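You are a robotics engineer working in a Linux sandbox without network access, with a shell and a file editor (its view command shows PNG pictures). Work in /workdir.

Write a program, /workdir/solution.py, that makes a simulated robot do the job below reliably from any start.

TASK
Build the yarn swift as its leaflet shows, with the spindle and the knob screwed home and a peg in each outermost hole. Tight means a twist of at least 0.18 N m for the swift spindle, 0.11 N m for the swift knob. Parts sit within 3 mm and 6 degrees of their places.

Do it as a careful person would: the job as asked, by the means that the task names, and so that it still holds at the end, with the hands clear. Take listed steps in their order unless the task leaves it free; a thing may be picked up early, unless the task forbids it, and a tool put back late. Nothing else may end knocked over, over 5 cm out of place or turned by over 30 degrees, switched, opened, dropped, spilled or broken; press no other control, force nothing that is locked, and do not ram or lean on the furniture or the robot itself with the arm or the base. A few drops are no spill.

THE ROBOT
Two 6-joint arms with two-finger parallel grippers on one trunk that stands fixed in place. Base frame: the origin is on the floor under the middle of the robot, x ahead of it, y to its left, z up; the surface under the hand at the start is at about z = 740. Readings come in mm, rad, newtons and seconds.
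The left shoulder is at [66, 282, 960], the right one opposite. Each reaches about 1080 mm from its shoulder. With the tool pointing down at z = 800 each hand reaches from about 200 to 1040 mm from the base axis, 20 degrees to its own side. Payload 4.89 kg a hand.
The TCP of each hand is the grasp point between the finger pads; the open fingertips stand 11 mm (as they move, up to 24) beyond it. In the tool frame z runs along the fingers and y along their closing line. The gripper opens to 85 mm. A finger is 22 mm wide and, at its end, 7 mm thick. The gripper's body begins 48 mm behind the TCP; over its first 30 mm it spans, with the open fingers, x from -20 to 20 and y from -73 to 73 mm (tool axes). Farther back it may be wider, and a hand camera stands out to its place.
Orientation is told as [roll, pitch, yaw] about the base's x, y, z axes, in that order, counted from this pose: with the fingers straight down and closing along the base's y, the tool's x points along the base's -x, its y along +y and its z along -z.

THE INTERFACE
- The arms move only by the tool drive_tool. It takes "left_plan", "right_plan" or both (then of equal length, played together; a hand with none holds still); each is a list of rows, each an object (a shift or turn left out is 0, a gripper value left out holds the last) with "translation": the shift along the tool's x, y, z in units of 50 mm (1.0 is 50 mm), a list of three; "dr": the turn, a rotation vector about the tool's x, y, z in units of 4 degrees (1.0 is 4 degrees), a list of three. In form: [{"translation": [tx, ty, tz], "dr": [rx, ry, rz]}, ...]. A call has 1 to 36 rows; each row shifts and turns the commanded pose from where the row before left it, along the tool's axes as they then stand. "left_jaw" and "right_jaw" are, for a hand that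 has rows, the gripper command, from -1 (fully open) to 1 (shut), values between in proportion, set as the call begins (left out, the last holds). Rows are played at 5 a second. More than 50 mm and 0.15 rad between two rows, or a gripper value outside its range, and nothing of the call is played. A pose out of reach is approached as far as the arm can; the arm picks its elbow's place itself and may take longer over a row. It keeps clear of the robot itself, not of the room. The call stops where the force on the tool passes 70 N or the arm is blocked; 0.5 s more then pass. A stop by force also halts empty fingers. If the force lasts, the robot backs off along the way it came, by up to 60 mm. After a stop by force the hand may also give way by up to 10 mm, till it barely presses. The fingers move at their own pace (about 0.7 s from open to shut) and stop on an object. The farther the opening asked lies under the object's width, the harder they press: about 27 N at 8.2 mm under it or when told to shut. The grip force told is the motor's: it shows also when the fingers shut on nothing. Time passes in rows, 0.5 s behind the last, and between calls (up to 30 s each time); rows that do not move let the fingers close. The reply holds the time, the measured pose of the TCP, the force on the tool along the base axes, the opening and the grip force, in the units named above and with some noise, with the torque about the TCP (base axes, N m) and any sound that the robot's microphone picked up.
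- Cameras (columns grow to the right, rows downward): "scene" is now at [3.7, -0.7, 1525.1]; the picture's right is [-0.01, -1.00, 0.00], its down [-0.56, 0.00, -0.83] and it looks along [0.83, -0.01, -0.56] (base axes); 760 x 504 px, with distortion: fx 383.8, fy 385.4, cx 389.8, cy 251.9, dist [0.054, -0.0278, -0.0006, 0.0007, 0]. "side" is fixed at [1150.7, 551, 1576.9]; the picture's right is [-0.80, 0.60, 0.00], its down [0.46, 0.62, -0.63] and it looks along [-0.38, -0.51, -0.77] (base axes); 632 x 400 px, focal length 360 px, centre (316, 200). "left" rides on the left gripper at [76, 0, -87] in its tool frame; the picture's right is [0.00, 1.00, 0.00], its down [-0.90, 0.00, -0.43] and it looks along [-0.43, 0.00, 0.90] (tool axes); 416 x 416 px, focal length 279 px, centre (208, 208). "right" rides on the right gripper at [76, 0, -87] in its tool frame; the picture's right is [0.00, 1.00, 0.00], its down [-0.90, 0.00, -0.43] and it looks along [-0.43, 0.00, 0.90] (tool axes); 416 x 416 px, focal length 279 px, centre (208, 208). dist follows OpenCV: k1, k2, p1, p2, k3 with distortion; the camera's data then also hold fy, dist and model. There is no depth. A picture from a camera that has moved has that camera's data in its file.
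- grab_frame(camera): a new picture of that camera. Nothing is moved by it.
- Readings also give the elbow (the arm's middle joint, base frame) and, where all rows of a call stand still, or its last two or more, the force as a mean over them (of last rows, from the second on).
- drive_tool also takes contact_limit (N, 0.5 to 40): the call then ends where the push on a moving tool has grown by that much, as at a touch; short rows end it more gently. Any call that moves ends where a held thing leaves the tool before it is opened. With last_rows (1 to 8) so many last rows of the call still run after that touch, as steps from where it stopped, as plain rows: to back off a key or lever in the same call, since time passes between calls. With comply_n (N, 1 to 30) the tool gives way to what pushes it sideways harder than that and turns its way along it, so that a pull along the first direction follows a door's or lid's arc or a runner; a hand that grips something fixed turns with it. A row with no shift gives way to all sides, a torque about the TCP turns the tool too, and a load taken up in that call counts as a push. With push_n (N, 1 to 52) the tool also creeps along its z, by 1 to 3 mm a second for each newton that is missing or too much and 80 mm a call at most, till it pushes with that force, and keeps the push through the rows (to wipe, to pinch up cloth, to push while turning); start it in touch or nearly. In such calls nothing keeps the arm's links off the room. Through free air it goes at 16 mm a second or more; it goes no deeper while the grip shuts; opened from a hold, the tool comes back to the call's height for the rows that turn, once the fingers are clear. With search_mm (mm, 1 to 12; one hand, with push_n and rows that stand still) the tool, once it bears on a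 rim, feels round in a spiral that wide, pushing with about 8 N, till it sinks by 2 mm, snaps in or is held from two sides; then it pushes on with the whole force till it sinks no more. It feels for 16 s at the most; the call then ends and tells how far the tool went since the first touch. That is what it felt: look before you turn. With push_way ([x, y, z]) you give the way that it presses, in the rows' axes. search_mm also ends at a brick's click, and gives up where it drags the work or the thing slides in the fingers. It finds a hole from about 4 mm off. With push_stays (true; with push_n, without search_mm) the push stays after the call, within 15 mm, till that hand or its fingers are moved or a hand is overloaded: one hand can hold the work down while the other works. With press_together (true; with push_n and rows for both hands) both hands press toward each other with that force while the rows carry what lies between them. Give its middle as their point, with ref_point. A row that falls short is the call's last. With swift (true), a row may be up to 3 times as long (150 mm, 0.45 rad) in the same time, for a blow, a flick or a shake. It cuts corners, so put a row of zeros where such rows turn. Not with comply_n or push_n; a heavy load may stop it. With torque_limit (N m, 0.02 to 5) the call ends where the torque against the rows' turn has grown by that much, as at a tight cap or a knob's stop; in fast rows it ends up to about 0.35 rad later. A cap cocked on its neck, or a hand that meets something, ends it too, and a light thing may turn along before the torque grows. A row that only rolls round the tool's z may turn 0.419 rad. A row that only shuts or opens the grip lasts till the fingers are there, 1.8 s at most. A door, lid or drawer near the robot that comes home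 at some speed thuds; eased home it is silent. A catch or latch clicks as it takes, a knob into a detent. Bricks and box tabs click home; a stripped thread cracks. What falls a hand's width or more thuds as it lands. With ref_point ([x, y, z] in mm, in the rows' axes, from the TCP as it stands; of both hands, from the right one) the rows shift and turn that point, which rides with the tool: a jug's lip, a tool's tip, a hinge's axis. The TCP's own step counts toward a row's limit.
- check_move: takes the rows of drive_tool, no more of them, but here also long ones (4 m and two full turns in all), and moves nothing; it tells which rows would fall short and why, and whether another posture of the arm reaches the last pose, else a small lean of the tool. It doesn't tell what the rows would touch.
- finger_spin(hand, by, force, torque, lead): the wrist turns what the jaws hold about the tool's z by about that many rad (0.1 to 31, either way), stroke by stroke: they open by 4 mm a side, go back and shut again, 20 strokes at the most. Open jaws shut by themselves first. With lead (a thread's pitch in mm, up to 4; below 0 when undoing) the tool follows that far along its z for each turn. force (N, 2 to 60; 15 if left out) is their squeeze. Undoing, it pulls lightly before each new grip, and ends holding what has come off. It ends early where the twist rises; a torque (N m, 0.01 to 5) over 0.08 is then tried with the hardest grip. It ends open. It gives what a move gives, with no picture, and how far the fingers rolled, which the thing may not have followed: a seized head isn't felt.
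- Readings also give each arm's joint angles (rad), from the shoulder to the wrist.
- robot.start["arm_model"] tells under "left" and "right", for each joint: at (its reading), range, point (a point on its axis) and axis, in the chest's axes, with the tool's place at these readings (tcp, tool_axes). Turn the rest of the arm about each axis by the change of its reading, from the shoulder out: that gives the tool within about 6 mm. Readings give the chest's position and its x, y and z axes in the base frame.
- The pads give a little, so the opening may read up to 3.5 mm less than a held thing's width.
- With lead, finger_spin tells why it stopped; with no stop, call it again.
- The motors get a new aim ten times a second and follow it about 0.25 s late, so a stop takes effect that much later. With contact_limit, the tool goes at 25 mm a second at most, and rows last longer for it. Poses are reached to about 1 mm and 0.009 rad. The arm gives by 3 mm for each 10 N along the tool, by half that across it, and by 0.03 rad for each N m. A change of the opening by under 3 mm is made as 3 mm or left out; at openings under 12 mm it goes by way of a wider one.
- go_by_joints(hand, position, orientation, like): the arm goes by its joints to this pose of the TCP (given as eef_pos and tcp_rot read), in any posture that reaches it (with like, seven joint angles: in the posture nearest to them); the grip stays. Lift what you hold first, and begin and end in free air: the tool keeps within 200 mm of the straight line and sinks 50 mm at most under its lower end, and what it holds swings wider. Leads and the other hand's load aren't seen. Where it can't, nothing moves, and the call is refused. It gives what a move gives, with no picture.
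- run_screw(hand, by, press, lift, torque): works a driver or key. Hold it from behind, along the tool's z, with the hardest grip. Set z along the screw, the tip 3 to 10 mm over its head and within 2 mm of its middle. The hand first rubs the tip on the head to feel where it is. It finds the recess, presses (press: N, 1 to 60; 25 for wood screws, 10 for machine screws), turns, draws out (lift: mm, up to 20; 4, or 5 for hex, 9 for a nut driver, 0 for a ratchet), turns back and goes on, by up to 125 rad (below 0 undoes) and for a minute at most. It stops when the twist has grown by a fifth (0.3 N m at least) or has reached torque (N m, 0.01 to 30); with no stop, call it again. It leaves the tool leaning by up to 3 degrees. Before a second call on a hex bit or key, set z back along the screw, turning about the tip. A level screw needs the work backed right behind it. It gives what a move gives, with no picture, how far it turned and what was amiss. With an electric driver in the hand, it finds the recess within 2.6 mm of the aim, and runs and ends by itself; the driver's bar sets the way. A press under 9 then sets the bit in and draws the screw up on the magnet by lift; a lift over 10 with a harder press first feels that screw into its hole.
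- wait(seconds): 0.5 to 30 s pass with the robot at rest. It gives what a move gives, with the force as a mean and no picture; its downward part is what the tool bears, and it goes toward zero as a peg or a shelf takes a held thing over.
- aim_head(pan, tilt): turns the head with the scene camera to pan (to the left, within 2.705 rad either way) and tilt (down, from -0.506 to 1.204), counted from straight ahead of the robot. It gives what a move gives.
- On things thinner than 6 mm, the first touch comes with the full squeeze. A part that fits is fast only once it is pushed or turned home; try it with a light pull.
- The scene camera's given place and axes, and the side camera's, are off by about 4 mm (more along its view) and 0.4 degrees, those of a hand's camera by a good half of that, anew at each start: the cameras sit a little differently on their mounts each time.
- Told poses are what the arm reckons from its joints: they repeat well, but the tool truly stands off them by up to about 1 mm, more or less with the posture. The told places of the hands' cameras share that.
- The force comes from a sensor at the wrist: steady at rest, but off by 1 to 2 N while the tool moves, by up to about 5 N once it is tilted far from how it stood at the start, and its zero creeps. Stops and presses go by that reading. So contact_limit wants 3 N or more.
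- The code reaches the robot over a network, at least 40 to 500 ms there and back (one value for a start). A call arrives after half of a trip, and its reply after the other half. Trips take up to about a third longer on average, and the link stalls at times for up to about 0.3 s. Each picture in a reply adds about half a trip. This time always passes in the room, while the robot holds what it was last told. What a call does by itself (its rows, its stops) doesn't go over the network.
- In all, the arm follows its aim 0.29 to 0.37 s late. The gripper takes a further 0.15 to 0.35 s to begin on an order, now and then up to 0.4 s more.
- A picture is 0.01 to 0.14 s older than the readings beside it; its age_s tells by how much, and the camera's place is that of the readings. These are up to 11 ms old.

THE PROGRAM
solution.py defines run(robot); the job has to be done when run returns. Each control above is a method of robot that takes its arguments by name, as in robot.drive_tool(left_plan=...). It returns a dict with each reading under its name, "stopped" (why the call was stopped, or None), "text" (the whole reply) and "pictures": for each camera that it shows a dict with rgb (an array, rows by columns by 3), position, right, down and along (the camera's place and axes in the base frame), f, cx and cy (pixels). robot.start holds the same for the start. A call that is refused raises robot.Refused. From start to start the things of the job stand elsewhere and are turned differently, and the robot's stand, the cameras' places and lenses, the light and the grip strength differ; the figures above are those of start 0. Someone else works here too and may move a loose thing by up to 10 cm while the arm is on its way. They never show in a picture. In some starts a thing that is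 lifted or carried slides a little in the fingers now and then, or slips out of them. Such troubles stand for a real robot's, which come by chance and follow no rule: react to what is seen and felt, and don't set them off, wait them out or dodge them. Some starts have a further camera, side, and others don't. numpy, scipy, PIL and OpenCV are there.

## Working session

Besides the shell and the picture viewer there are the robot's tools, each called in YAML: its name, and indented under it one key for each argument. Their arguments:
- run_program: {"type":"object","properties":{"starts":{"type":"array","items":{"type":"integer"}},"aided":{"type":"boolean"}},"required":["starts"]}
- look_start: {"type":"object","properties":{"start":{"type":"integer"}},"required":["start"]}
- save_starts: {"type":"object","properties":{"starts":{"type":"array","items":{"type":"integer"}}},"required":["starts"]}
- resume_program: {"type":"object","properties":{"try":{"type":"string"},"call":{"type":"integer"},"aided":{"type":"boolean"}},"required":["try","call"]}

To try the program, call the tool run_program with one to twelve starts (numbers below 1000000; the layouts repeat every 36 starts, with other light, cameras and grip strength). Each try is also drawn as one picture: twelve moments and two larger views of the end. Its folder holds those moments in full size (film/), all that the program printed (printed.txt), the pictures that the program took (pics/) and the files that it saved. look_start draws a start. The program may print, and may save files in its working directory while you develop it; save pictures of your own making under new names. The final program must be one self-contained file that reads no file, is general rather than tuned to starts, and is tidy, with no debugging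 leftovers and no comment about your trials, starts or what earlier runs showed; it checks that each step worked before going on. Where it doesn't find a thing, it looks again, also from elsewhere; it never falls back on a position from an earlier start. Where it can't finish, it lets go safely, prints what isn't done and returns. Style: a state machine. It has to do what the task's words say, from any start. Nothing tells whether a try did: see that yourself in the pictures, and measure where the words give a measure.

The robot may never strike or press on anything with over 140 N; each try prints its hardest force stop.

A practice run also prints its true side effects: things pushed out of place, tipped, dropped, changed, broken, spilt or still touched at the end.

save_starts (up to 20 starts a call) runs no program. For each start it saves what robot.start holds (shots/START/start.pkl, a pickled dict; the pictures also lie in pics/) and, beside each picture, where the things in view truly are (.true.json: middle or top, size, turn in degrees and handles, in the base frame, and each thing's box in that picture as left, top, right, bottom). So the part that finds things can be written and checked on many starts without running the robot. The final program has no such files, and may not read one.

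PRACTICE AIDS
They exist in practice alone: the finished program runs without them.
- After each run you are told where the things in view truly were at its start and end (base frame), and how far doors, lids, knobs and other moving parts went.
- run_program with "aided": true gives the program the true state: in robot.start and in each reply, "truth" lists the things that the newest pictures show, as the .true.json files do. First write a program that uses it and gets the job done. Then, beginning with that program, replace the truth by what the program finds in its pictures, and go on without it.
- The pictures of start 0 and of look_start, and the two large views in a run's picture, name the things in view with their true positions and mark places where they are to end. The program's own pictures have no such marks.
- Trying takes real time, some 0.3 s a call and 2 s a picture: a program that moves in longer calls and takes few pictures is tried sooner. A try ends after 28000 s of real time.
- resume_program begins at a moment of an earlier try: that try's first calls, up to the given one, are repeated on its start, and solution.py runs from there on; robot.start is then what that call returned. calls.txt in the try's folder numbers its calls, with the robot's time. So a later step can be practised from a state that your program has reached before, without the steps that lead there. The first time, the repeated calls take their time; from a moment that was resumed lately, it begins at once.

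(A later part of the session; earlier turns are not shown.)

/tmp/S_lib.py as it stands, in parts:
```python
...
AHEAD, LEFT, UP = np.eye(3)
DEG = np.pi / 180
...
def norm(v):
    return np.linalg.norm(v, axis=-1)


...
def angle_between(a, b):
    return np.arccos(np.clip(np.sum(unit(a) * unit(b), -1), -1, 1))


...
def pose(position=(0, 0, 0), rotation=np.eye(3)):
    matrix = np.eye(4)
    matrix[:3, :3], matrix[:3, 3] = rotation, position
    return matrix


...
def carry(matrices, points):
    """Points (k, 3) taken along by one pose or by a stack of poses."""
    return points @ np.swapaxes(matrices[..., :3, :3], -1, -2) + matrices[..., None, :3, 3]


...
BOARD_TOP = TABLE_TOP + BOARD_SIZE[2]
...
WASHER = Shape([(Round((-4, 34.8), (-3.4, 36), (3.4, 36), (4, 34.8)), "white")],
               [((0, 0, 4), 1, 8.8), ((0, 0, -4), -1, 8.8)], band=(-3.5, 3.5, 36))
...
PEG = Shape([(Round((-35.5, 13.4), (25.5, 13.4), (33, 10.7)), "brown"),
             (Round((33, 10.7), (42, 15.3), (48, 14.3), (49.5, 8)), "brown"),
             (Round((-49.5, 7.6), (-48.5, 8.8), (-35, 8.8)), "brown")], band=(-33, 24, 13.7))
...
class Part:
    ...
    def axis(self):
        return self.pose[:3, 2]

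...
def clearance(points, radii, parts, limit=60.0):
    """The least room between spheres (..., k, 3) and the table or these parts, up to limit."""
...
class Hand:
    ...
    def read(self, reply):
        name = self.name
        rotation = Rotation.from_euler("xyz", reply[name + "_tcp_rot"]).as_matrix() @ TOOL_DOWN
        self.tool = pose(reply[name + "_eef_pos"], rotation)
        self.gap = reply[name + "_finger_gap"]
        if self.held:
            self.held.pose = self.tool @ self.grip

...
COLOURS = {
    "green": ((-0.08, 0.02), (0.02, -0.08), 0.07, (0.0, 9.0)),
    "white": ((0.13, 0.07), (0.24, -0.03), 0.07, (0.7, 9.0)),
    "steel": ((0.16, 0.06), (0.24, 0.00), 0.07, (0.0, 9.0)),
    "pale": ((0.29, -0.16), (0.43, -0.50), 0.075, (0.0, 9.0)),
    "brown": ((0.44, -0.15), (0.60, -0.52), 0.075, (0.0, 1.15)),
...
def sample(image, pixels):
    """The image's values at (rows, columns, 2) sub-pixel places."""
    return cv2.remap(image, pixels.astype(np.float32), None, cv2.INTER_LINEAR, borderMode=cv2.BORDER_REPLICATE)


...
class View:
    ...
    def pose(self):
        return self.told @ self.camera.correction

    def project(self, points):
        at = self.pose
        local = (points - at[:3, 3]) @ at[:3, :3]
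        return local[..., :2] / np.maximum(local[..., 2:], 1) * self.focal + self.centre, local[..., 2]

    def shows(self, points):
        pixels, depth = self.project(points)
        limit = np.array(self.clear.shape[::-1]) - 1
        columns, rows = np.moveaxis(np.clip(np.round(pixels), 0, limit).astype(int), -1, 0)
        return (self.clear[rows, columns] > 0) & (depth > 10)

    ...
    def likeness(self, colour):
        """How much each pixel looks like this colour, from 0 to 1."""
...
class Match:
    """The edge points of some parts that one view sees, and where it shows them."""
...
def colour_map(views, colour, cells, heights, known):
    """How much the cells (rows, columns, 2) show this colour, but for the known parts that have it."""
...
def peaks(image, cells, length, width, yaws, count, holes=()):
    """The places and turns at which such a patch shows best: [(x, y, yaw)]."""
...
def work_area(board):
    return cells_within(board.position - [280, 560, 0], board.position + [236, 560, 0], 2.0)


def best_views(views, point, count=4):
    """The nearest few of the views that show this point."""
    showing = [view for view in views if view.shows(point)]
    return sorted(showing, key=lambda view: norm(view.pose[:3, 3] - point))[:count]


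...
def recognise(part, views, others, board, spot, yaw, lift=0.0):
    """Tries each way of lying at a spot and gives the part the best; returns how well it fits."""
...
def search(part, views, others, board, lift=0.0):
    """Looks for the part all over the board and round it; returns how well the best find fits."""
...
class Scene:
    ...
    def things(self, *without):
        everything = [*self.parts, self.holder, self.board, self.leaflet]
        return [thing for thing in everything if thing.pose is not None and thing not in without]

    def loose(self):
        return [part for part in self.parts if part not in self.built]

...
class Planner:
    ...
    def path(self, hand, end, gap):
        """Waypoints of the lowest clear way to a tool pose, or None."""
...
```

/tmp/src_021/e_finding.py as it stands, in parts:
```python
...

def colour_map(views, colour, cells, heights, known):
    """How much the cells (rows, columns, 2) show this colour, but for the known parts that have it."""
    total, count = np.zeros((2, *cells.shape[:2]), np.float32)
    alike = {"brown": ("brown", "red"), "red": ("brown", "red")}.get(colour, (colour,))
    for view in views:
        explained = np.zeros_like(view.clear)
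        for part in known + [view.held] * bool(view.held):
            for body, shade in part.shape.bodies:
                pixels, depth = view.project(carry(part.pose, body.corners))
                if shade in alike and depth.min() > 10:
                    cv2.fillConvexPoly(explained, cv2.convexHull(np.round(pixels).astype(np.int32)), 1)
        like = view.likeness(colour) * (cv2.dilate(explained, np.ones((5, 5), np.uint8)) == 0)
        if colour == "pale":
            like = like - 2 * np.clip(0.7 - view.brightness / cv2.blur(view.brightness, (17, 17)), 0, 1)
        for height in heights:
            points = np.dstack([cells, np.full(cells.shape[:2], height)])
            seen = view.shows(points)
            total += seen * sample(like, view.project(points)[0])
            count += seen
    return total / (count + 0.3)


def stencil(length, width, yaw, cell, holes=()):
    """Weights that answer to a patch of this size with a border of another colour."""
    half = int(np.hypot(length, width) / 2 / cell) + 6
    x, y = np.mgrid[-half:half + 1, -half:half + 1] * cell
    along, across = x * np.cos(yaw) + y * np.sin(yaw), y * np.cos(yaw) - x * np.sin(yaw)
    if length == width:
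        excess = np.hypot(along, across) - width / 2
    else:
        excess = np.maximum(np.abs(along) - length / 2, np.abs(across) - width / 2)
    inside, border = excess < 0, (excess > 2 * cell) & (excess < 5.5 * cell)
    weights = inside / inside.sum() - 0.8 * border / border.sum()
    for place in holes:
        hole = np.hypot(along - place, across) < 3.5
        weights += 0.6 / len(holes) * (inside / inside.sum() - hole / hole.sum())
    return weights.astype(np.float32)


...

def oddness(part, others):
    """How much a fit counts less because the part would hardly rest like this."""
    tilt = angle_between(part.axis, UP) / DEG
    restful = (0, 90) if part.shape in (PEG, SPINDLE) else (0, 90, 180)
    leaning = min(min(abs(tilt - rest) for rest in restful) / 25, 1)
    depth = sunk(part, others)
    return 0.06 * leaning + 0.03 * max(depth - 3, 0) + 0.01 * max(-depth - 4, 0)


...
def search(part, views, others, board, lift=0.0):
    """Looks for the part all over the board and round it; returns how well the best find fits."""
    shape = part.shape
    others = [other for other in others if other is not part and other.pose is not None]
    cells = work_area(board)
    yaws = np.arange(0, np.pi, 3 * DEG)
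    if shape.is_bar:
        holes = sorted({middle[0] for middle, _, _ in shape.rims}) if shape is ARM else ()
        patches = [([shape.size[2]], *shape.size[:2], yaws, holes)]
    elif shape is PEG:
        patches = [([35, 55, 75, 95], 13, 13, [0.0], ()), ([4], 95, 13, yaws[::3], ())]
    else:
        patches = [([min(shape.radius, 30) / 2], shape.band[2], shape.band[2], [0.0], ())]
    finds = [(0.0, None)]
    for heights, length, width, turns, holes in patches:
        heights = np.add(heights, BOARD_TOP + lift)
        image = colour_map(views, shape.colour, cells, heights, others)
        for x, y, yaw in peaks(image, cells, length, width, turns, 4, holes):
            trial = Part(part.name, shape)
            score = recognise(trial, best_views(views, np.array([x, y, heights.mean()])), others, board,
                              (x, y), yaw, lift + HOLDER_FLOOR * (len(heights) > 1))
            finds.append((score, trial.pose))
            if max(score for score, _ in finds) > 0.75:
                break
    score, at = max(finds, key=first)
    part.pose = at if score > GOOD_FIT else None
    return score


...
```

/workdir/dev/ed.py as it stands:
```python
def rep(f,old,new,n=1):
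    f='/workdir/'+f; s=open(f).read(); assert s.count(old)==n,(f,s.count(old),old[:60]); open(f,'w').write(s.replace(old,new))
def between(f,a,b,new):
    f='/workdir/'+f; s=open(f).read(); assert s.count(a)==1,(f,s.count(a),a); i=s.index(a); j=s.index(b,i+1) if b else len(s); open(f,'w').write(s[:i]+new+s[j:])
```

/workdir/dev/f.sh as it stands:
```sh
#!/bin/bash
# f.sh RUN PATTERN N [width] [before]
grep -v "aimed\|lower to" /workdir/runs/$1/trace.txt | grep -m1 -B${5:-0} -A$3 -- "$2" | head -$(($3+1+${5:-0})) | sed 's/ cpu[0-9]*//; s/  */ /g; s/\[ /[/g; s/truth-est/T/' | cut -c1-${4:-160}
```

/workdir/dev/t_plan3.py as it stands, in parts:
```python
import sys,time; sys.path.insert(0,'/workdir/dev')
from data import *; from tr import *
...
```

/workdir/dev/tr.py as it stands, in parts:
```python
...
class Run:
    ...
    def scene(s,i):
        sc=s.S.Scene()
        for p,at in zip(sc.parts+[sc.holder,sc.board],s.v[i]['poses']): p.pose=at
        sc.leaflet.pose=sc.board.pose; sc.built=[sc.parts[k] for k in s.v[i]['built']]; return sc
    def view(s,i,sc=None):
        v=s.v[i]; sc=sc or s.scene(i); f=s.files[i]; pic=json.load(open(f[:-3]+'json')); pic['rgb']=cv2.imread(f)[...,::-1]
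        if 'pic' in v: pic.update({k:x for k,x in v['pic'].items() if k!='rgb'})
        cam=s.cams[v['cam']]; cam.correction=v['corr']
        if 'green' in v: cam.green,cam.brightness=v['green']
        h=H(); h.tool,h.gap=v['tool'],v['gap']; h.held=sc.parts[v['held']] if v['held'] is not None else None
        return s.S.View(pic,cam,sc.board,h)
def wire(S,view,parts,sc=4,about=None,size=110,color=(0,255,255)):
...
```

View /workdir/view/m.png

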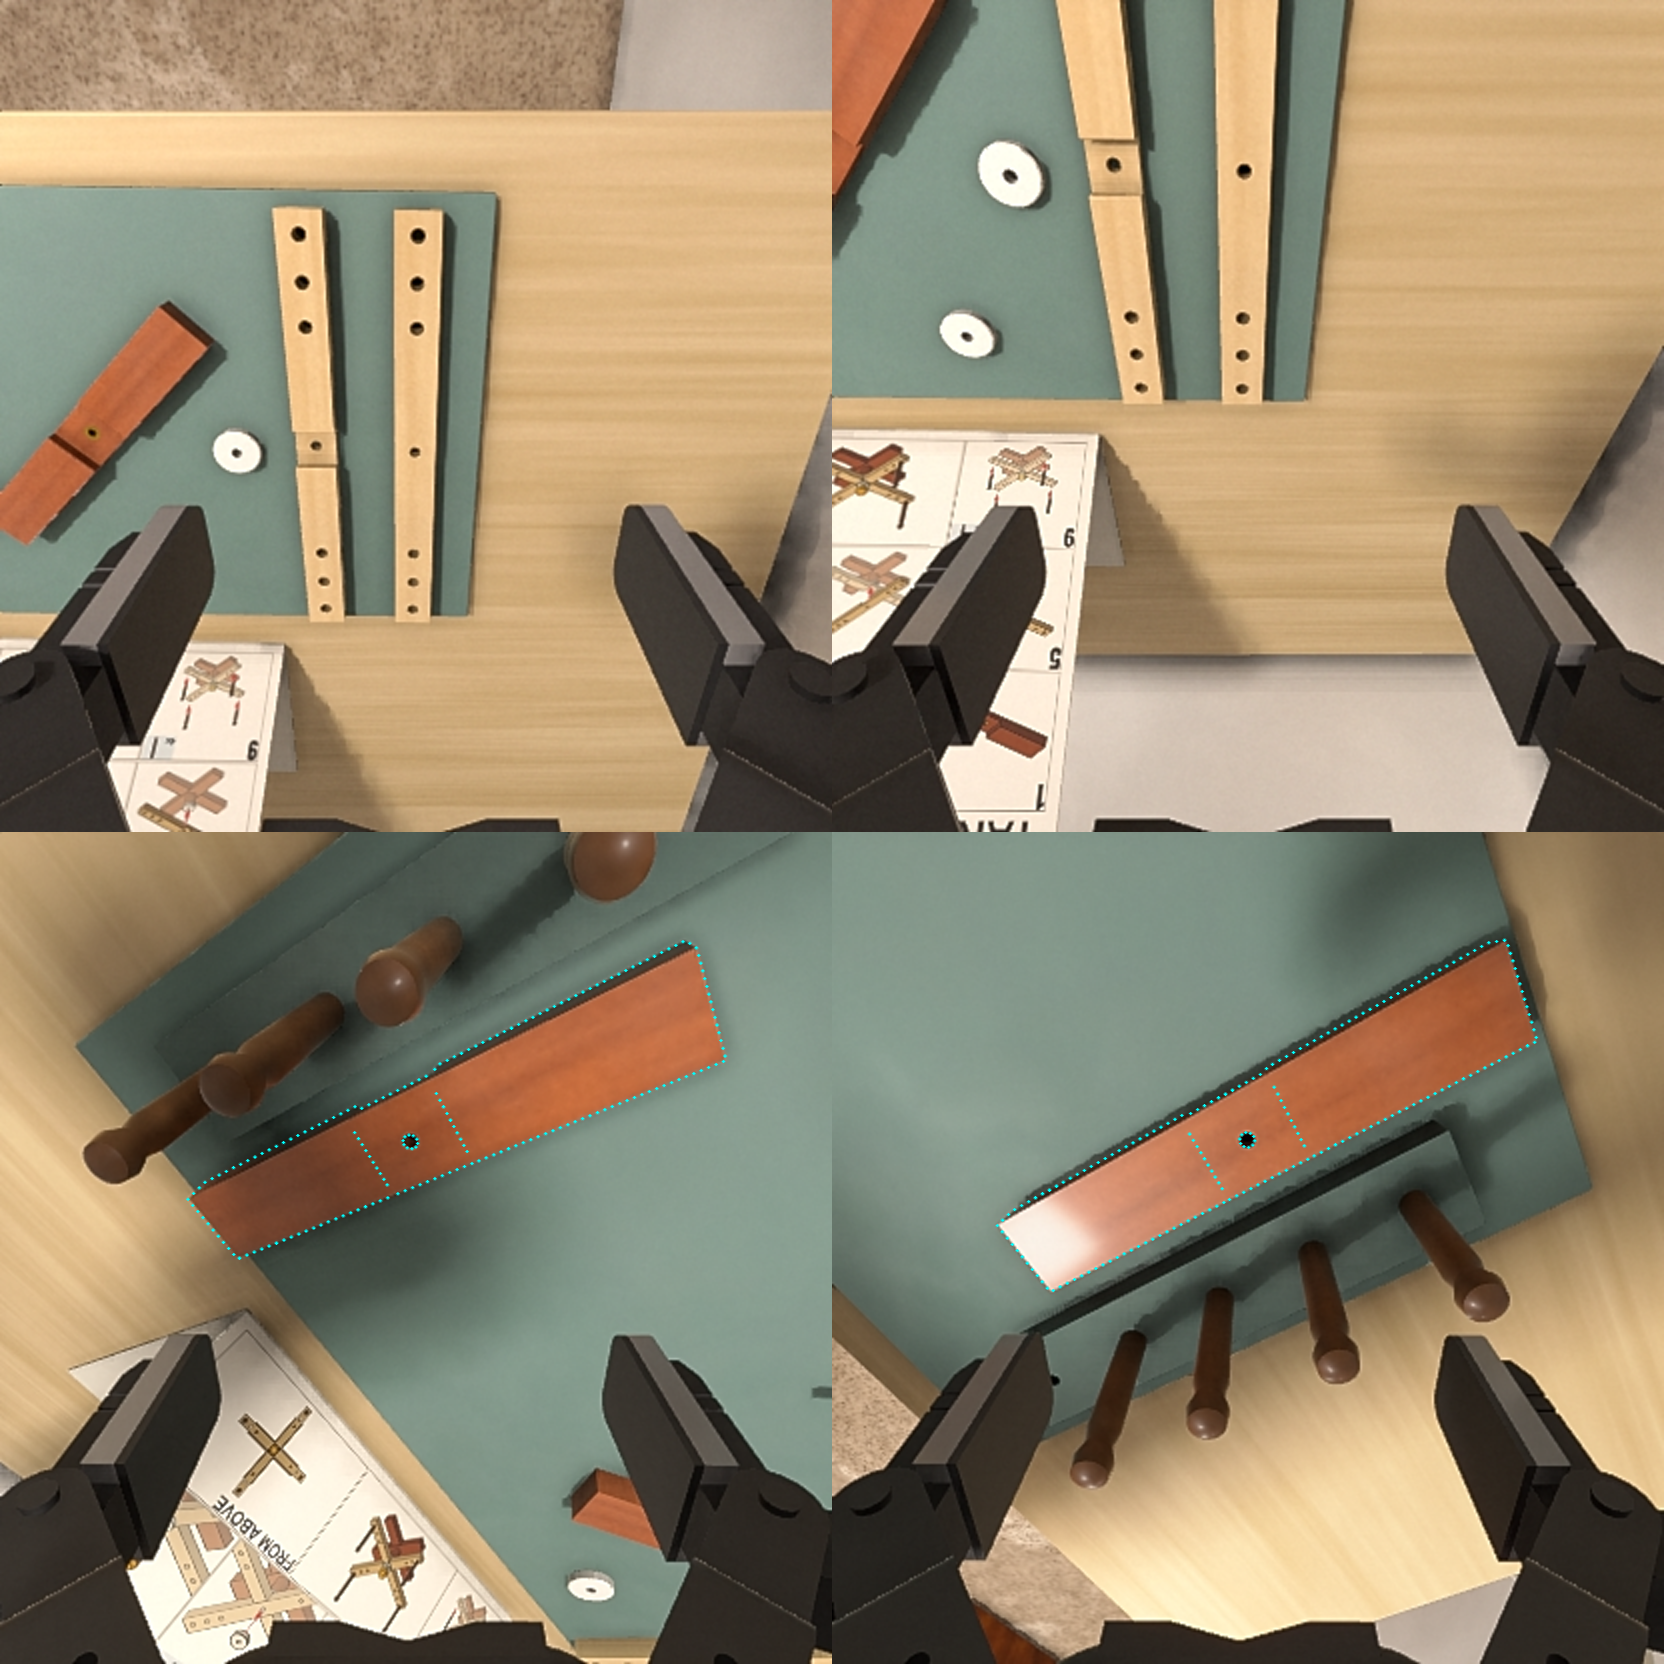

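```bash
cd /workdir && for f in runs/02[012]_start*/trace.txt; do grep -v "aimed\|lower to" $f | awk -v F=$(basename $(dirname $f)) '/located/{last=$0} /SETBACK.*(not where it was|slipped)/{ if(!pend){print F, "BEFORE", last; print F, "   ", $0; pend=1} } /located/{ if(pend){print F, "   AFTER", $0; pend=0} }' ; done | sed 's/\[c[0-9]* v[0-9]* \(t[0-9]*\) cpu[0-9]*\]/\1/; s/  */ /g; s/| truth-est.*//; s/located//; s/\[ /[/' | grep -v "swift is not" | cut -c1-130 | head -120
```

```text
020_start10 BEFORE t88  swift foot [668. 69.8 757.9] tilt0.1 yaw93.3 
020_start10 t97 SETBACK the swift foot is not where it was
020_start10 AFTER t131  swift foot [667.8 69.8 758. ] tilt0.0 yaw93.3 
020_start10 BEFORE t131  swift foot [667.8 69.8 758. ] tilt0.0 yaw93.3 
020_start10 t140 SETBACK the swift foot is not where it was
020_start10 AFTER t175  swift foot [668. 70.1 758. ] tilt0.1 yaw93.3 
020_start10 BEFORE t175  swift foot [668. 70.1 758. ] tilt0.1 yaw93.3 
020_start10 t184 SETBACK the swift foot is not where it was
020_start10 AFTER t219  swift foot [668.1 70. 758.1] tilt0.1 yaw93.3 
020_start10 BEFORE t219  swift foot [668.1 70. 758.1] tilt0.1 yaw93.3 
020_start10 t228 SETBACK the swift foot is not where it was
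020_start10 AFTER t263  swift foot [667.9 69.9 758.1] tilt0.0 yaw93.3 
020_start10 BEFORE t263  swift foot [667.9 69.9 758.1] tilt0.0 yaw93.3 
020_start10 t272 SETBACK the swift foot is not where it was
020_start10 AFTER t307  swift foot [667.9 70. 758.1] tilt0.0 yaw93.3 
020_start10 BEFORE t307  swift foot [667.9 70. 758.1] tilt0.0 yaw93.3 
020_start10 t316 SETBACK the swift foot is not where it was
020_start10 AFTER t351  swift foot [668.1 69.9 758.3] tilt0.1 yaw93.3 
020_start10 BEFORE t351  swift foot [668.1 69.9 758.3] tilt0.1 yaw93.3 
020_start10 t360 SETBACK the swift foot is not where it was
020_start10 AFTER t395  swift foot [668. 70. 758.1] tilt0.0 yaw93.3 
020_start10 BEFORE t395  swift foot [668. 70. 758.1] tilt0.0 yaw93.3 
020_start10 t404 SETBACK the swift foot is not where it was
020_start12 BEFORE t330  spindle [778.9 -6.1 762.5] tilt90.1 yaw86.6 
020_start12 t342 SETBACK the spindle is not where it was
020_start12 AFTER t386  spindle [778.8 -6.1 762.5] tilt90.5 yaw-89.6 
020_start12 BEFORE t386  spindle [778.8 -6.1 762.5] tilt90.5 yaw-89.6 
020_start12 t398 SETBACK the spindle is not where it was
020_start12 AFTER t442  spindle [779. -6. 762.3] tilt89.8 yaw-90.9 
020_start12 BEFORE t442  spindle [779. -6. 762.3] tilt89.8 yaw-90.9 
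020_start12 t455 SETBACK the spindle is not where it was
020_start12 AFTER t500  spindle [779. -6. 762.4] tilt90.0 yaw-90.9 
020_start12 BEFORE t500  spindle [779. -6. 762.4] tilt90.0 yaw-90.9 
020_start12 t514 SETBACK the spindle is not where it was
020_start12 AFTER t559  spindle [779.1 -6. 762.2] tilt90.5 yaw-88.4 
020_start12 BEFORE t559  spindle [779.1 -6. 762.2] tilt90.5 yaw-88.4 
020_start12 t571 SETBACK the spindle is not where it was
020_start12 AFTER t616  spindle [779.1 -6. 762.7] tilt90.1 yaw-90.3 
020_start12 BEFORE t616  spindle [779.1 -6. 762.7] tilt90.1 yaw-90.3 
020_start12 t629 SETBACK the spindle is not where it was
020_start12 AFTER t676  spindle [778.9 -6.2 762.3] tilt90.5 yaw-86.6 
020_start12 BEFORE t676  spindle [778.9 -6.2 762.3] tilt90.5 yaw-86.6 
020_start12 t689 SETBACK the spindle is not where it was
020_start12 AFTER t733  spindle [778.9 -5.9 762.2] tilt90.3 yaw-89.5 
020_start12 BEFORE t733  spindle [778.9 -5.9 762.2] tilt90.3 yaw-89.5 
020_start12 t745 SETBACK the spindle is not where it was
020_start19 BEFORE t1049  peg [882.5 -214.1 806.3] tilt0.1 yaw178.8 
020_start19 t1066 SETBACK the peg slipped out of the fingers
020_start19 AFTER t1102  peg [782.6 -211.8 806.3] tilt0.1 yaw-42.6 
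020_start27 BEFORE t131  cross foot [835.6 -135.8 757.9] tilt180.0 yaw-0.0 
020_start27 t135 SETBACK the cross foot is not where it was
020_start27 AFTER t171  cross foot [817.5 -77.9 757.7] tilt179.9 yaw176.2 
020_start27 BEFORE t1631  peg [935.9 -215.7 806.2] tilt0.0 yaw156.2 
020_start27 t1647 SETBACK the peg slipped out of the fingers
020_start5 BEFORE t85  swift foot [800.3 104.6 757.8] tilt0.0 yaw85.9 
020_start5 t96 SETBACK the swift foot is not where it was
020_start5 AFTER t131  swift foot [800.3 104.4 757.8] tilt0.0 yaw85.9 
020_start5 BEFORE t131  swift foot [800.3 104.4 757.8] tilt0.0 yaw85.9 
020_start5 t142 SETBACK the swift foot is not where it was
020_start5 AFTER t178  swift foot [800.2 104.5 757.8] tilt0.0 yaw85.9 
020_start5 BEFORE t178  swift foot [800.2 104.5 757.8] tilt0.0 yaw85.9 
020_start5 t188 SETBACK the swift foot is not where it was
020_start5 AFTER t223  swift foot [800.3 104.4 757.9] tilt0.0 yaw85.9 
020_start5 BEFORE t223  swift foot [800.3 104.4 757.9] tilt0.0 yaw85.9 
020_start5 t234 SETBACK the swift foot is not where it was
020_start5 AFTER t269  swift foot [800.2 104.4 757.8] tilt0.0 yaw85.9 
020_start5 BEFORE t269  swift foot [800.2 104.4 757.8] tilt0.0 yaw85.9 
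020_start5 t279 SETBACK the swift foot is not where it was
020_start5 AFTER t314  swift foot [800.3 104.3 757.9] tilt0.0 yaw85.9 
020_start5 BEFORE t314  swift foot [800.3 104.3 757.9] tilt0.0 yaw85.9 
020_start5 t325 SETBACK the swift foot is not where it was
020_start5 AFTER t360  swift foot [800.3 104.5 757.7] tilt0.0 yaw85.9 
020_start5 BEFORE t360  swift foot [800.3 104.5 757.7] tilt0.0 yaw85.9 
020_start5 t371 SETBACK the swift foot is not where it was
020_start5 AFTER t406  swift foot [800.4 104.3 757.8] tilt0.0 yaw85.9 
020_start5 BEFORE t406  swift foot [800.4 104.3 757.8] tilt0.0 yaw85.9 
020_start5 t417 SETBACK the swift foot is not where it was
021_start0 BEFORE t989  peg [749.5 -263.1 806.5] tilt0.0 yaw99.5 
021_start0 t1014 SETBACK the arm is not where it was
021_start0 AFTER t1075  peg [799.5 -261.3 806.5] tilt0.0 yaw-18.8 
021_start1 BEFORE t1060  peg [751.8 -257.7 806.5] tilt0.0 yaw-31.0 
021_start1 t1089 SETBACK the arm is not where it was
021_start1 AFTER t1139  peg [801.8 -255.6 806.5] tilt0.0 yaw39.2 
021_start1 BEFORE t1139  peg [801.8 -255.6 806.5] tilt0.0 yaw39.2 
021_start1 t1168 SETBACK the arm is not where it was
021_start1 AFTER t1225  peg [901.7 -252.2 806.5] tilt0.0 yaw86.1 
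021_start19 BEFORE t500  arm [795.8 376.7 757. ] tilt0.0 yaw-1.3 
021_start19 t514 SETBACK the arm slipped out of the fingers
021_start19 AFTER t559  arm [788. 232.4 762.9] tilt1.9 yaw140.1 
021_start19 BEFORE t1133  peg [883.9 -213.6 806.5] tilt0.0 yaw-166.4 
021_start19 t1155 SETBACK the arm is not where it was
021_start19 AFTER t1200  peg [733.8 -210.2 806.5] tilt0.0 yaw31.8 
021_start2 BEFORE t563  arm [850.8 327.1 757. ] tilt0.0 yaw-0.8 
021_start2 t576 SETBACK the arm slipped out of the fingers
021_start2 AFTER t623  arm [850.7 326.4 757. ] tilt0.0 yaw-0.7 
021_start29 BEFORE t92  arm [717. 261.9 757. ] tilt0.0 yaw97.1 
021_start29 t112 SETBACK the arm slipped out of the fingers
021_start29 AFTER t150  arm [733.5 197.3 757. ] tilt0.0 yaw74.3 
021_start29 BEFORE t1083  arm [805.1 -64.2 757. ] tilt0.0 yaw160.5 
021_start29 t1102 SETBACK the arm slipped out of the fingers
021_start29 AFTER t1146  arm [804.9 -61.1 757. ] tilt0.0 yaw159.2 
022_start12 BEFORE t1148  peg [943.6 -219.7 806.5] tilt0.0 yaw45.0 
022_start12 t1164 SETBACK the peg slipped out of the fingers
022_start12 AFTER t1201  peg [834.1 -110.7 756.6] tilt90.0 yaw47.3 
022_start15 BEFORE t624  arm [815.9 315.5 757. ] tilt0.0 yaw175.0 
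022_start15 t639 SETBACK the arm slipped out of the fingers
022_start15 AFTER t677  arm [856.9 177.8 775.3] tilt175.8 yaw161.8 
022_start15 BEFORE t677  arm [856.9 177.8 775.3] tilt175.8 yaw161.8 
022_start15 t702 SETBACK the arm is not where it was
022_start15 AFTER t763  arm [815.6 -78.8 757. ] tilt180.0 yaw150.1 
022_start15 BEFORE t1349  peg [800.8 -266.4 806.5] tilt0.0 yaw-114.9 
022_start15 t1369 SETBACK the peg slipped out of the fingers
022_start15 AFTER t1408  peg [730.1 -69.7 756.6] tilt90.0 yaw6.4 
022_start19 BEFORE t95  knob [630.9 153.5 760. ] tilt0.0 yaw-88.3 
022_start19 t105 SETBACK the knob is not where it was
022_start19 AFTER t144  knob [700.9 101.5 760. ] tilt0.0 yaw4.2 
022_start2 BEFORE t134  cross foot [842.8 -182.5 758. ] tilt180.0 yaw-0.8 
022_start2 t138 SETBACK the cross foot is not where it was
022_start2 AFTER t176  cross foot [891.2 -202.9 758. ] tilt180.0 yaw-1.5 
022_start21 BEFORE t1168  peg [835.1 -164.6 806.5] tilt0.0 yaw-48.3 
```

```bash
cd /workdir && dev/f.sh 022_start29 "washer slipped" 14 220; cat > dev/t_s29.py <<'E'
from t_plan3 import *
import re
r=Run(S,'022_start29')
L=open(r.dir+'/trace.txt').read().split('\n')
k=[i for i,l in enumerate(L) if 'washer slipped' in l][0]
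v0=int(re.search(r' v(\d+)',L[k])[1]); print(v0)
sc=r.scene(v0+8)
views=[r.view(i,sc) for i in range(v0,v0+8)]
w=[p for p in sc.washers if p not in sc.built][0]
print(w.pose)
tw=Part('w',WASHER,pose((749,383,753)))
ims=[wire(S,v,[tw],3,tw.position,130) for v in views]
cv2.imwrite('/workdir/view/m.png',np.vstack([np.hstack(ims[:4]),np.hstack(ims[4:])])[...,::-1])
others=[p for p in sc.things(sc.leaflet) if p is not w]
cells=work_area(sc.board)
im=colour_map(views,'white',cells,[BOARD_TOP+9],others)
for x,y,yaw in peaks(im,cells,36,36,[0.],8):
    t=Part('w',WASHER); s=recognise(t,best_views(views,np.array([x,y,758])),others,sc.board,(x,y),0); print(x,y,round(s,2),t.position,angle_between(t.axis,UP)/DEG)
print(sc.board.position)
E
cd dev; python t_s29.py
```

```text
[c302 v93 t774] SETBACK the washer slipped out of the fingers
[c322 v101 t803] swift 0.74 [741.4 234.2 757.7] tilt0.0 yaw89.8 | T [-0.4 -1.2 0.3] tilt180 yaw0.0 armyaw90.0
[c322 v101 t803] survey peg [790. -155. 807.] t0; peg [740. -155. 807.] t0; peg [889. -156. 807.] t0; peg [839. -156. 807.] t0; washer [1012. 116. 755.] t48; knob [790. -0. 760.] t0
[c322 v101 t803] == UPPER_WASHER
[c345 v111 t852] swift 0.76 [741.8 234. 757.6] tilt0.0 yaw89.7 | T [-0.8 -1. 0.4] tilt180 yaw0.0 armyaw89.9
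[c345 v111 t852] survey peg [790. -156. 807.] t0; peg [739. -155. 807.] t0; peg [889. -156. 807.] t0; peg [840. -156. 807.] t0; washer [1010. 115. 756.] t48; knob [789. -0. 760.] t0
[c369 v121 t900] swift 0.72 [741.6 234.4 757.7] tilt0.0 yaw89.7 | T [-0.6 -1.4 0.3] tilt180 yaw0.0 armyaw89.9
[c369 v121 t900] survey peg [790. -155. 807.] t0; peg [739. -155. 807.] t0; peg [889. -156. 807.] t0; peg [839. -156. 807.] t0; washer [1009. 90. 755.] t48; knob [789. -1. 760.] t0
[c392 v131 t946] swift 0.74 [741.6 234.3 757.7] tilt0.0 yaw89.7 | T [-0.6 -1.3 0.3] tilt180 yaw0.0 armyaw90.0
[c392 v131 t946] survey peg [790. -155. 807.] t0; peg [739. -155. 807.] t0; peg [889. -156. 807.] t0; peg [839. -156. 807.] t0; washer [1043. 371. 755.] t33; knob [790. -1. 760.] t0
[c397 v133 t965] SETBACK the washer could not be made out
[c416 v141 t994] swift 0.74 [741.6 234.3 757.7] tilt0.0 yaw89.7 | T [-0.6 -1.3 0.3] tilt180 yaw0.0 armyaw90.0
[c416 v141 t994] survey peg [790. -155. 806.] t0; peg [739. -155. 807.] t0; peg [889. -156. 807.] t0; peg [839. -156. 807.] t0; washer [1020. 189. 754.] t44; knob [789. -1. 760.] t0
[c416 v141 t994] == UPPER_WASHER
[c440 v151 t1039] swift 0.72 [741.8 234.4 757.7] tilt0.0 yaw89.7 | T [-0.8 -1.4 0.3] tilt180 yaw0.0 armyaw90.0
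93
[[   0.6    0.2    0.7 1012. ]
 [  -0.2    1.    -0.1  115.7]
 [  -0.7   -0.1    0.7  754.9]
 [   0.     0.     0.     1. ]]
1009.6564611698392 35.44843096104648 0.34 [1016.2   36.1  741.6] 44.215396499962786
1009.6564611698392 59.44843096104648 0.47 [1009.7   69.6  751.7] 46.90721817901455
1011.6564611698392 83.44843096104648 0.55 [1008.2   92.7  756.1] 48.66665397658876
1013.6564611698392 125.44843096104648 0.57 [1012.6  115.9  754.2] 48.096662232671385
531.6564611698392 723.4484309610465 0.08 [531.7 723.4 758. ] 90.0
557.6564611698392 723.4484309610465 0.38 [570.1 720.  758. ] 89.99999999132501
531.6564611698392 643.4484309610465 0.37 [521.  631.8 754.7] 72.56870579203601
557.6564611698392 643.4484309610465 0.49 [570.6 645.5 758. ] 89.99999999207344
[789.7 181.4 744.5]
```

View /workdir/view/m.png

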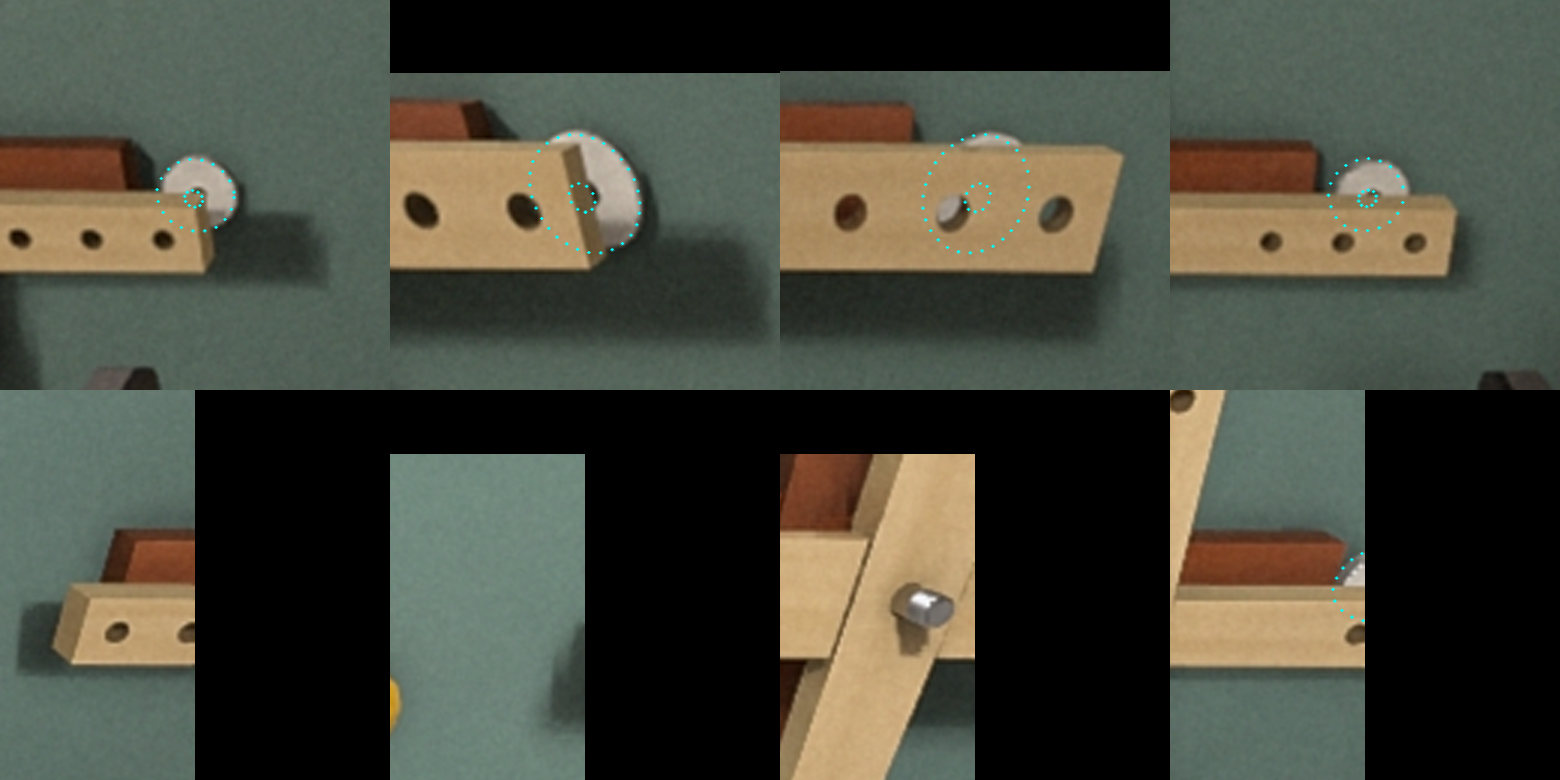

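```bash
cd /workdir && rm -rf /tmp/src_022 && cp -r src /tmp/src_022 && cat dev/ed.py dev/data.py && cat > /tmp/e1.py <<'E'
import sys; sys.path.insert(0,'/workdir/dev')
from ed import *
between('e_finding.py','def colour_map(','def stencil(','''def silhouette(view, parts, colours):
    """The pixels that the parts' bodies of these colours cover, with a margin."""
    covered = np.zeros_like(view.clear)
    for part in parts:
        for body, colour in part.shape.bodies:
            pixels, depth = view.project(carry(part.pose, body.corners))
            if colour in colours and depth.min() > 10:
                cv2.fillConvexPoly(covered, cv2.convexHull(np.round(pixels).astype(np.int32)), 1)
    return cv2.dilate(covered, np.ones((5, 5), np.uint8)) > 0


def colour_map(views, colour, cells, heights, known):
    """How much the cells (rows, columns, 2) show this colour, but for the known parts that have it.

    A view does not count against a cell that a known part hides from it.
    """
    total, count = np.zeros((2, *cells.shape[:2]), np.float32)
    alike = ("brown", "red") if colour in ("brown", "red") else (colour,)
    for view in views:
        parts = known + [view.held] * bool(view.held)
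        like = view.likeness(colour) * ~silhouette(view, parts, alike)
        weight = np.where(silhouette(view, parts, COLOURS), np.maximum(like, 0.15), np.float32(1))
        if colour == "pale":
            like = like - 2 * np.clip(0.7 - view.brightness / cv2.blur(view.brightness, (17, 17)), 0, 1)
        for height in heights:
            points = np.dstack([cells, np.full(cells.shape[:2], height)])
            seen, pixels = view.shows(points), view.project(points)[0]
            total += seen * sample(like * weight, pixels)
            count += seen * sample(weight, pixels)
    return total / (count + 0.3)


''')
rep('e_finding.py','''    weights = inside / inside.sum() - 0.8 * border / border.sum()''','''    weights = inside / inside.sum() - (1.3 if length == width else 0.8) * border / border.sum()''')
rep('e_finding.py','''def oddness(part, others):''','''def overhang(part, others):
    """How far the part's middle lies outside the points that would bear it."""
    points = carry(part.pose, part.shape.surface)
    room = clearance(points[:, None], 0.0, others, 12.0)
    bearing_points = points[room < max(room.min(), 0) + 3, :2].astype(np.float32)
    middle = carry(part.pose, part.shape.middle[None])[0]
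    return max(-cv2.pointPolygonTest(cv2.convexHull(bearing_points), (middle[0], middle[1]), True), 0)


def oddness(part, others):''')
rep('e_finding.py','''    return 0.06 * leaning + 0.03''','''    toppling = min(overhang(part, others) / 8, 1) if leaning > 0.6 else 0
    return 0.06 * leaning + 0.1 * toppling + 0.03''')
rep('e_finding.py','peaks(image, cells, length, width, turns, 4, holes)','peaks(image, cells, length, width, turns, 6, holes)')
E
python /tmp/e1.py && cd dev && python t_s29.py
```

```text
def rep(f,old,new,n=1):
    f='/workdir/'+f; s=open(f).read(); assert s.count(old)==n,(f,s.count(old),old[:60]); open(f,'w').write(s.replace(old,new))
def between(f,a,b,new):
    f='/workdir/'+f; s=open(f).read(); assert s.count(a)==1,(f,s.count(a),a); i=s.index(a); j=s.index(b,i+1) if b else len(s); open(f,'w').write(s[:i]+new+s[j:])
import pickle,glob,sys,numpy as np
sys.path.insert(0,'/workdir')
def lib(upto='z'):
    import types
    m=types.ModuleType('S'); sys.modules['S']=m; src='\n\n\n'.join(open(f).read() for f in sorted(glob.glob('/workdir/src/*.py')) if f.split('/')[-1][0]<=upto)
    open('/tmp/S_lib.py','w').write(src); exec(compile(src,'/tmp/S_lib.py','exec'),m.__dict__); return m
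RUNS={int(f.split('start')[1].split('/')[0]):f for f in sorted(glob.glob('/workdir/runs/01[78]_*/data.pkl'))}
def load(s): return pickle.load(open(RUNS[s],'rb'))
def true_parts(S,truth):
    out=[]
    sh={'swift foot':S.SWIFT_FOOT,'cross foot':S.CROSS_FOOT,'nylon washer':S.WASHER,'swift arm':S.ARM,'yarn peg':S.PEG,'swift spindle':S.SPINDLE,'swift knob':S.KNOB,'peg holder':S.HOLDER,'yarn swift project board':S.BOARD}
    for t in truth:
        if t['name'] not in sh: continue
        s=sh[t['name']]; yaw=t['yaw']+(90 if s in(S.HOLDER,S.BOARD) and (s is S.BOARD or t['size'][0]<100) else 0)
        p=S.Part(t['name'],s,S.pose(t['centre'],S.turn(S.UP*yaw*S.DEG)@S.turn(S.AHEAD*t['tilt']*S.DEG))); p.tilt=t['tilt']; out.append(p)
    return out
class FH:
    def __init__(s,tool,gap): s.tool,s.gap,s.held=tool,gap,None
def views(S,d,board):
    cams={c:S.Camera() for c in('left','right','scene')}; V=[]
    for v in d['views']:
        w=S.View(v['pic'],cams[v['cam']],board,FH(v['tool'],v['gap']) if v['cam']!='scene' else None); w.tag=v['tag']; w.cam=v['cam']; V.append(w)
    return V,cams
def draw(S,view,parts,others=(),sc=2,reach=2):
    import cv2
    im=view.rgb.copy(); im[view.clear==0]*=0.6; im[view.clear==0,2]+=40
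    im=cv2.resize(im.clip(0,255).astype(np.uint8),None,fx=sc,fy=sc,interpolation=cv2.INTER_CUBIC)
    for p in parts:
        m=S.Match(view,[p],[o for o in list(others)+list(parts) if o is not p and o.pose is not None],reach)
        if not m.size: continue
        px=view.project(m.points)[0]
        for a,pl,e in zip(px,m.plain,m.errors()):
            f=lambda q:tuple(int(round(((c+.5)*sc-.5)*8)) for c in q)
            good=pl>0.3 and abs(e)<1.5
            cv2.circle(im,f(a),8,(0,255,255) if good else (255,0,255),-1,cv2.LINE_AA,3)
    return im
def sheet(ims,cols,out='m'):
    import cv2
    ims=list(ims)
    while len(ims)%cols: ims.append(ims[0]*0)
    cv2.imwrite(f'/workdir/view/{out}.png',np.vstack([np.hstack(ims[i:i+cols]) for i in range(0,len(ims),cols)])[...,::-1])
def setup(S,s):
    d=load(s); P=true_parts(S,d['truth']); board=[p for p in P if p.shape is S.BOARD][0]
    V,cams=views(S,d,board)
    for cam in('left','right'):
        bar=sorted([p for p in P if p.name==('swift arm' if cam=='left' else 'cross foot')],key=lambda p:-p.position[1])[0]
        S.fit([S.Part('b',bar.shape,bar.pose)],[v for v in V if v.cam==cam and v.tag=='cal'],(),S.RESTING,(8,5,3,2,2),cams[cam])
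    return P,board,VTraceback (most recent call last):
  File "/tmp/e1.py", line 3, in <module>
    between('e_finding.py','def colour_map(','def stencil(','''def silhouette(view, parts, colours):
    ~~~~~~~^^^^^^^^^^^^^^^^^^^^^^^^^^^^^^^^^^^^^^^^^^^^^^^^^^^^^^^^^^^^^^^^^^^^^^^^^^^^^^^^^^^^^^^^^
        """The pixels that the parts' bodies of these colours cover, with a margin."""
        ^^^^^^^^^^^^^^^^^^^^^^^^^^^^^^^^^^^^^^^^^^^^^^^^^^^^^^^^^^^^^^^^^^^^^^^^^^^^^^
    ...<29 lines>...
    
    
    ''')
    ^^^^
  File "/workdir/dev/ed.py", line 4, in between
    f='/workdir/'+f; s=open(f).read(); assert s.count(a)==1,(f,s.count(a),a); i=s.index(a); j=s.index(b,i+1) if b else len(s); open(f,'w').write(s[:i]+new+s[j:])
                       ~~~~^^^
FileNotFoundError: [Errno 2] No such file or directory: '/workdir/e_finding.py'
```

```bash
cd /workdir && sed -i "s#f='/workdir/'+f;#f='/workdir/'+(f if '/' in f else 'src/'+f);#" dev/ed.py && sed -i 's/parts = known + \[view.held\] \* bool(view.held)/parts = [part for part in known + [view.held] if part and part.shape is not BOARD]/' /tmp/e1.py && python /tmp/e1.py && cd dev && python t_s29.py
cat > t_surv.py <<'E'
# regression: re-find every loose part in recorded surveys, from scratch
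import sys,re,time; from t_plan3 import *
NAME={'swift foot':'foot','cross foot':'foot'}
def surveys(r):
    L=open(r.dir+'/trace.txt').read().split('\n')
    ends=[int(re.search(r' v(\d+)',l)[1]) for l in L if '] survey ' in l]
    out=[]
    for n,e in enumerate(ends):
        idx=list(range(e-8,e))
        if n==0:
            cams=[r.v[i]['cam'] for i in range(e)]; k=cams.index('right'); idx=list(range(4))+list(range(k,k+4))
        out.append((e,idx))
    return out
for name in sys.argv[1:]:
    r=Run(S,name); last=None
    for n,(e,idx) in enumerate(surveys(r)[:3]):
        if e>=len(r.v): continue
        sc=r.scene(e)
        for i in idx: r.v[i]['corr']=[v['corr'] for v in r.v[e:]+r.v[:e][::-1] if v['cam']==r.v[i]['cam']][0]
        views=[r.view(i,sc) for i in idx]
        T={}
        for i in idx:
            for t in r.v[i]['truth'] or []: T[(t['name'],tuple(np.round(np.array(t['centre'])/4)))]=t
        for p in sc.loose():
            if n==0 or p.shape is not PEG or abs(p.axis[2])<.9: p.pose=None
        if n==0: sc.holder.pose=None
        res=[]; t0=time.time()
        for part in sc.loose():
            if part.pose is not None: continue
            finds=[]
            for lift in (0,20,45,70):
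                finds.append((search(part,views,sc.things(sc.leaflet),sc.board,lift),part.pose))
                if finds[-1][0]>0.72: break
            s,part.pose=max(finds,key=first)
            c=[norm(np.array(t['centre'])-part.position) for t in T.values() if t['name'].split()[-1]==part.name.split()[-1]] if part.pose is not None else []
            d=min(c) if c else 999
            res.append(f"{part.name.split()[-1][:2]}{s*100:.0f}"+(f"(!{d:.0f})" if d>4 else ''))
        print(name,n,' '.join(res),'%.0fs'%(time.time()-t0),flush=True)
E
(python t_surv.py 022_start{1,2,10,12,15,16} > /tmp/sv1.txt 2>&1 &  python t_surv.py 022_start{17,19,21,23,27,29} > /tmp/sv2.txt 2>&1; wait); cat /tmp/sv1.txt /tmp/sv2.txt
```

```text
93
[[   0.6    0.2    0.7 1012. ]
 [  -0.2    1.    -0.1  115.7]
 [  -0.7   -0.1    0.7  754.9]
 [   0.     0.     0.     1. ]]
745.6564611698392 387.4484309610465 0.82 [747.7 385.5 753. ] 0.0
1009.6564611698392 33.44843096104648 0.43 [1017.1   25.1  758. ] 89.99999987473268
1011.6564611698392 79.44843096104648 0.47 [1006.5   92.2  758. ] 48.95635563352109
1013.6564611698392 127.44843096104648 0.44 [1010.7  142.2  759.1] 48.82637937495993
623.6564611698392 147.44843096104648 0.72 [623.1 156.1 768.2] 74.45521105868919
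1011.6564611698392 103.44843096104648 0.47 [1008.6   98.6  756.5] 49.070641903813595
1013.6564611698392 151.44843096104648 0.41 [1012.5  149.6  757.8] 48.9609445855248
625.6564611698392 191.44843096104648 0.75 [622.9 188.3 763.5] 83.83674623215418
[789.7 181.4 744.5]
022_start1 0 fo97 fo92 ar97 ar99 pe89 pe88 pe85 pe87 sp85 wa91 wa91 kn94 14s
022_start1 1 fo92 ar96 ar98 sp85 wa94 wa91 kn90 9s
022_start2 0 fo97 fo94 ar97 ar99 pe85 pe88 pe87 pe88 sp86 wa96 wa93 kn90 14s
022_start2 1 fo99 ar97 ar99 sp85 wa94 wa92 kn89 8s
022_start2 2 fo98 ar99 ar100 sp87 wa94 wa93 kn86 8s
022_start10 0 fo97 fo86 ar99 ar91 pe86 pe89 pe82 pe89 sp78 wa85 wa90 kn90 13s
022_start10 1 ar98 wa87 kn92 3s
022_start12 0 fo88 fo94 ar93 ar98 pe88 pe89 pe84 pe88 sp66 wa89 wa90 kn88 20s
022_start12 1 pe99 1s
022_start15 0 fo96 fo86 ar99 ar97 pe86 pe88 pe84 pe89 sp87 wa80 wa65 kn84(!5) 19s
022_start15 1 ar100 ar75(!30) wa82 kn83 5s
022_start15 2 ar97 ar99 wa80 kn86(!5) 5s
022_start16 0 fo94 fo85 ar96 ar100 pe82 pe89 pe86 pe82 sp77 wa82 wa69(!4) kn94 18s
022_start17 0 fo97 fo87 ar100 ar98 pe86 pe86 pe85 pe87 sp79 wa86 wa89 kn89 13s
022_start19 0 fo97 fo70 ar100 ar98 pe85 pe88 pe88 pe89 sp86 wa91 wa93 kn88(!8) 24s
022_start19 1 fo97 fo74 ar99 ar100 sp85 wa92 wa91 kn88(!10) 12s
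022_start21 0 fo97 fo86 ar99 ar95 pe85 pe88 pe83 pe89 sp80 wa92 wa91 kn90 13s
022_start21 1  0s
022_start21 2  0s
022_start23 0 fo98 fo89 ar99 ar95 pe82 pe90 pe89 pe88 sp81 wa90 wa92 kn91 13s
022_start23 1  0s
022_start27 0 fo98 fo86 ar97 ar96 pe85 pe87 pe84 pe89 sp76(!24) wa86 wa94 kn82 13s
022_start27 1 wa96 kn82 1s
022_start29 0 fo98 fo80(!4) ar97 ar91 pe85 pe87 pe85 pe90 sp82(!6) wa89 wa86 kn87(!5) 14s
022_start29 1 fo87 ar92 ar98 sp81(!6) wa87 wa86 kn93 8s
022_start29 2 wa83 kn92 1s
```

```bash
cd /workdir/dev && cat >> t_s29.py <<'E'
ims=[]
for x,y in((623.6,147.4),(625.6,191.4)):
    t=Part('w',WASHER); vs=best_views(views,np.array([x,y,758])); s=recognise(t,vs,others,sc.board,(x,y),0)
    ims.append(np.hstack([wire(S,v,[t],3,t.position,130) for v in (vs*4)[:4]])); print([Match(v,[t],others,2).size for v in vs])
cv2.imwrite('/workdir/view/m.png',np.vstack(ims)[...,::-1])
E
python t_s29.py | tail -2
```

```text
[15, 16]
[13, 17]
```

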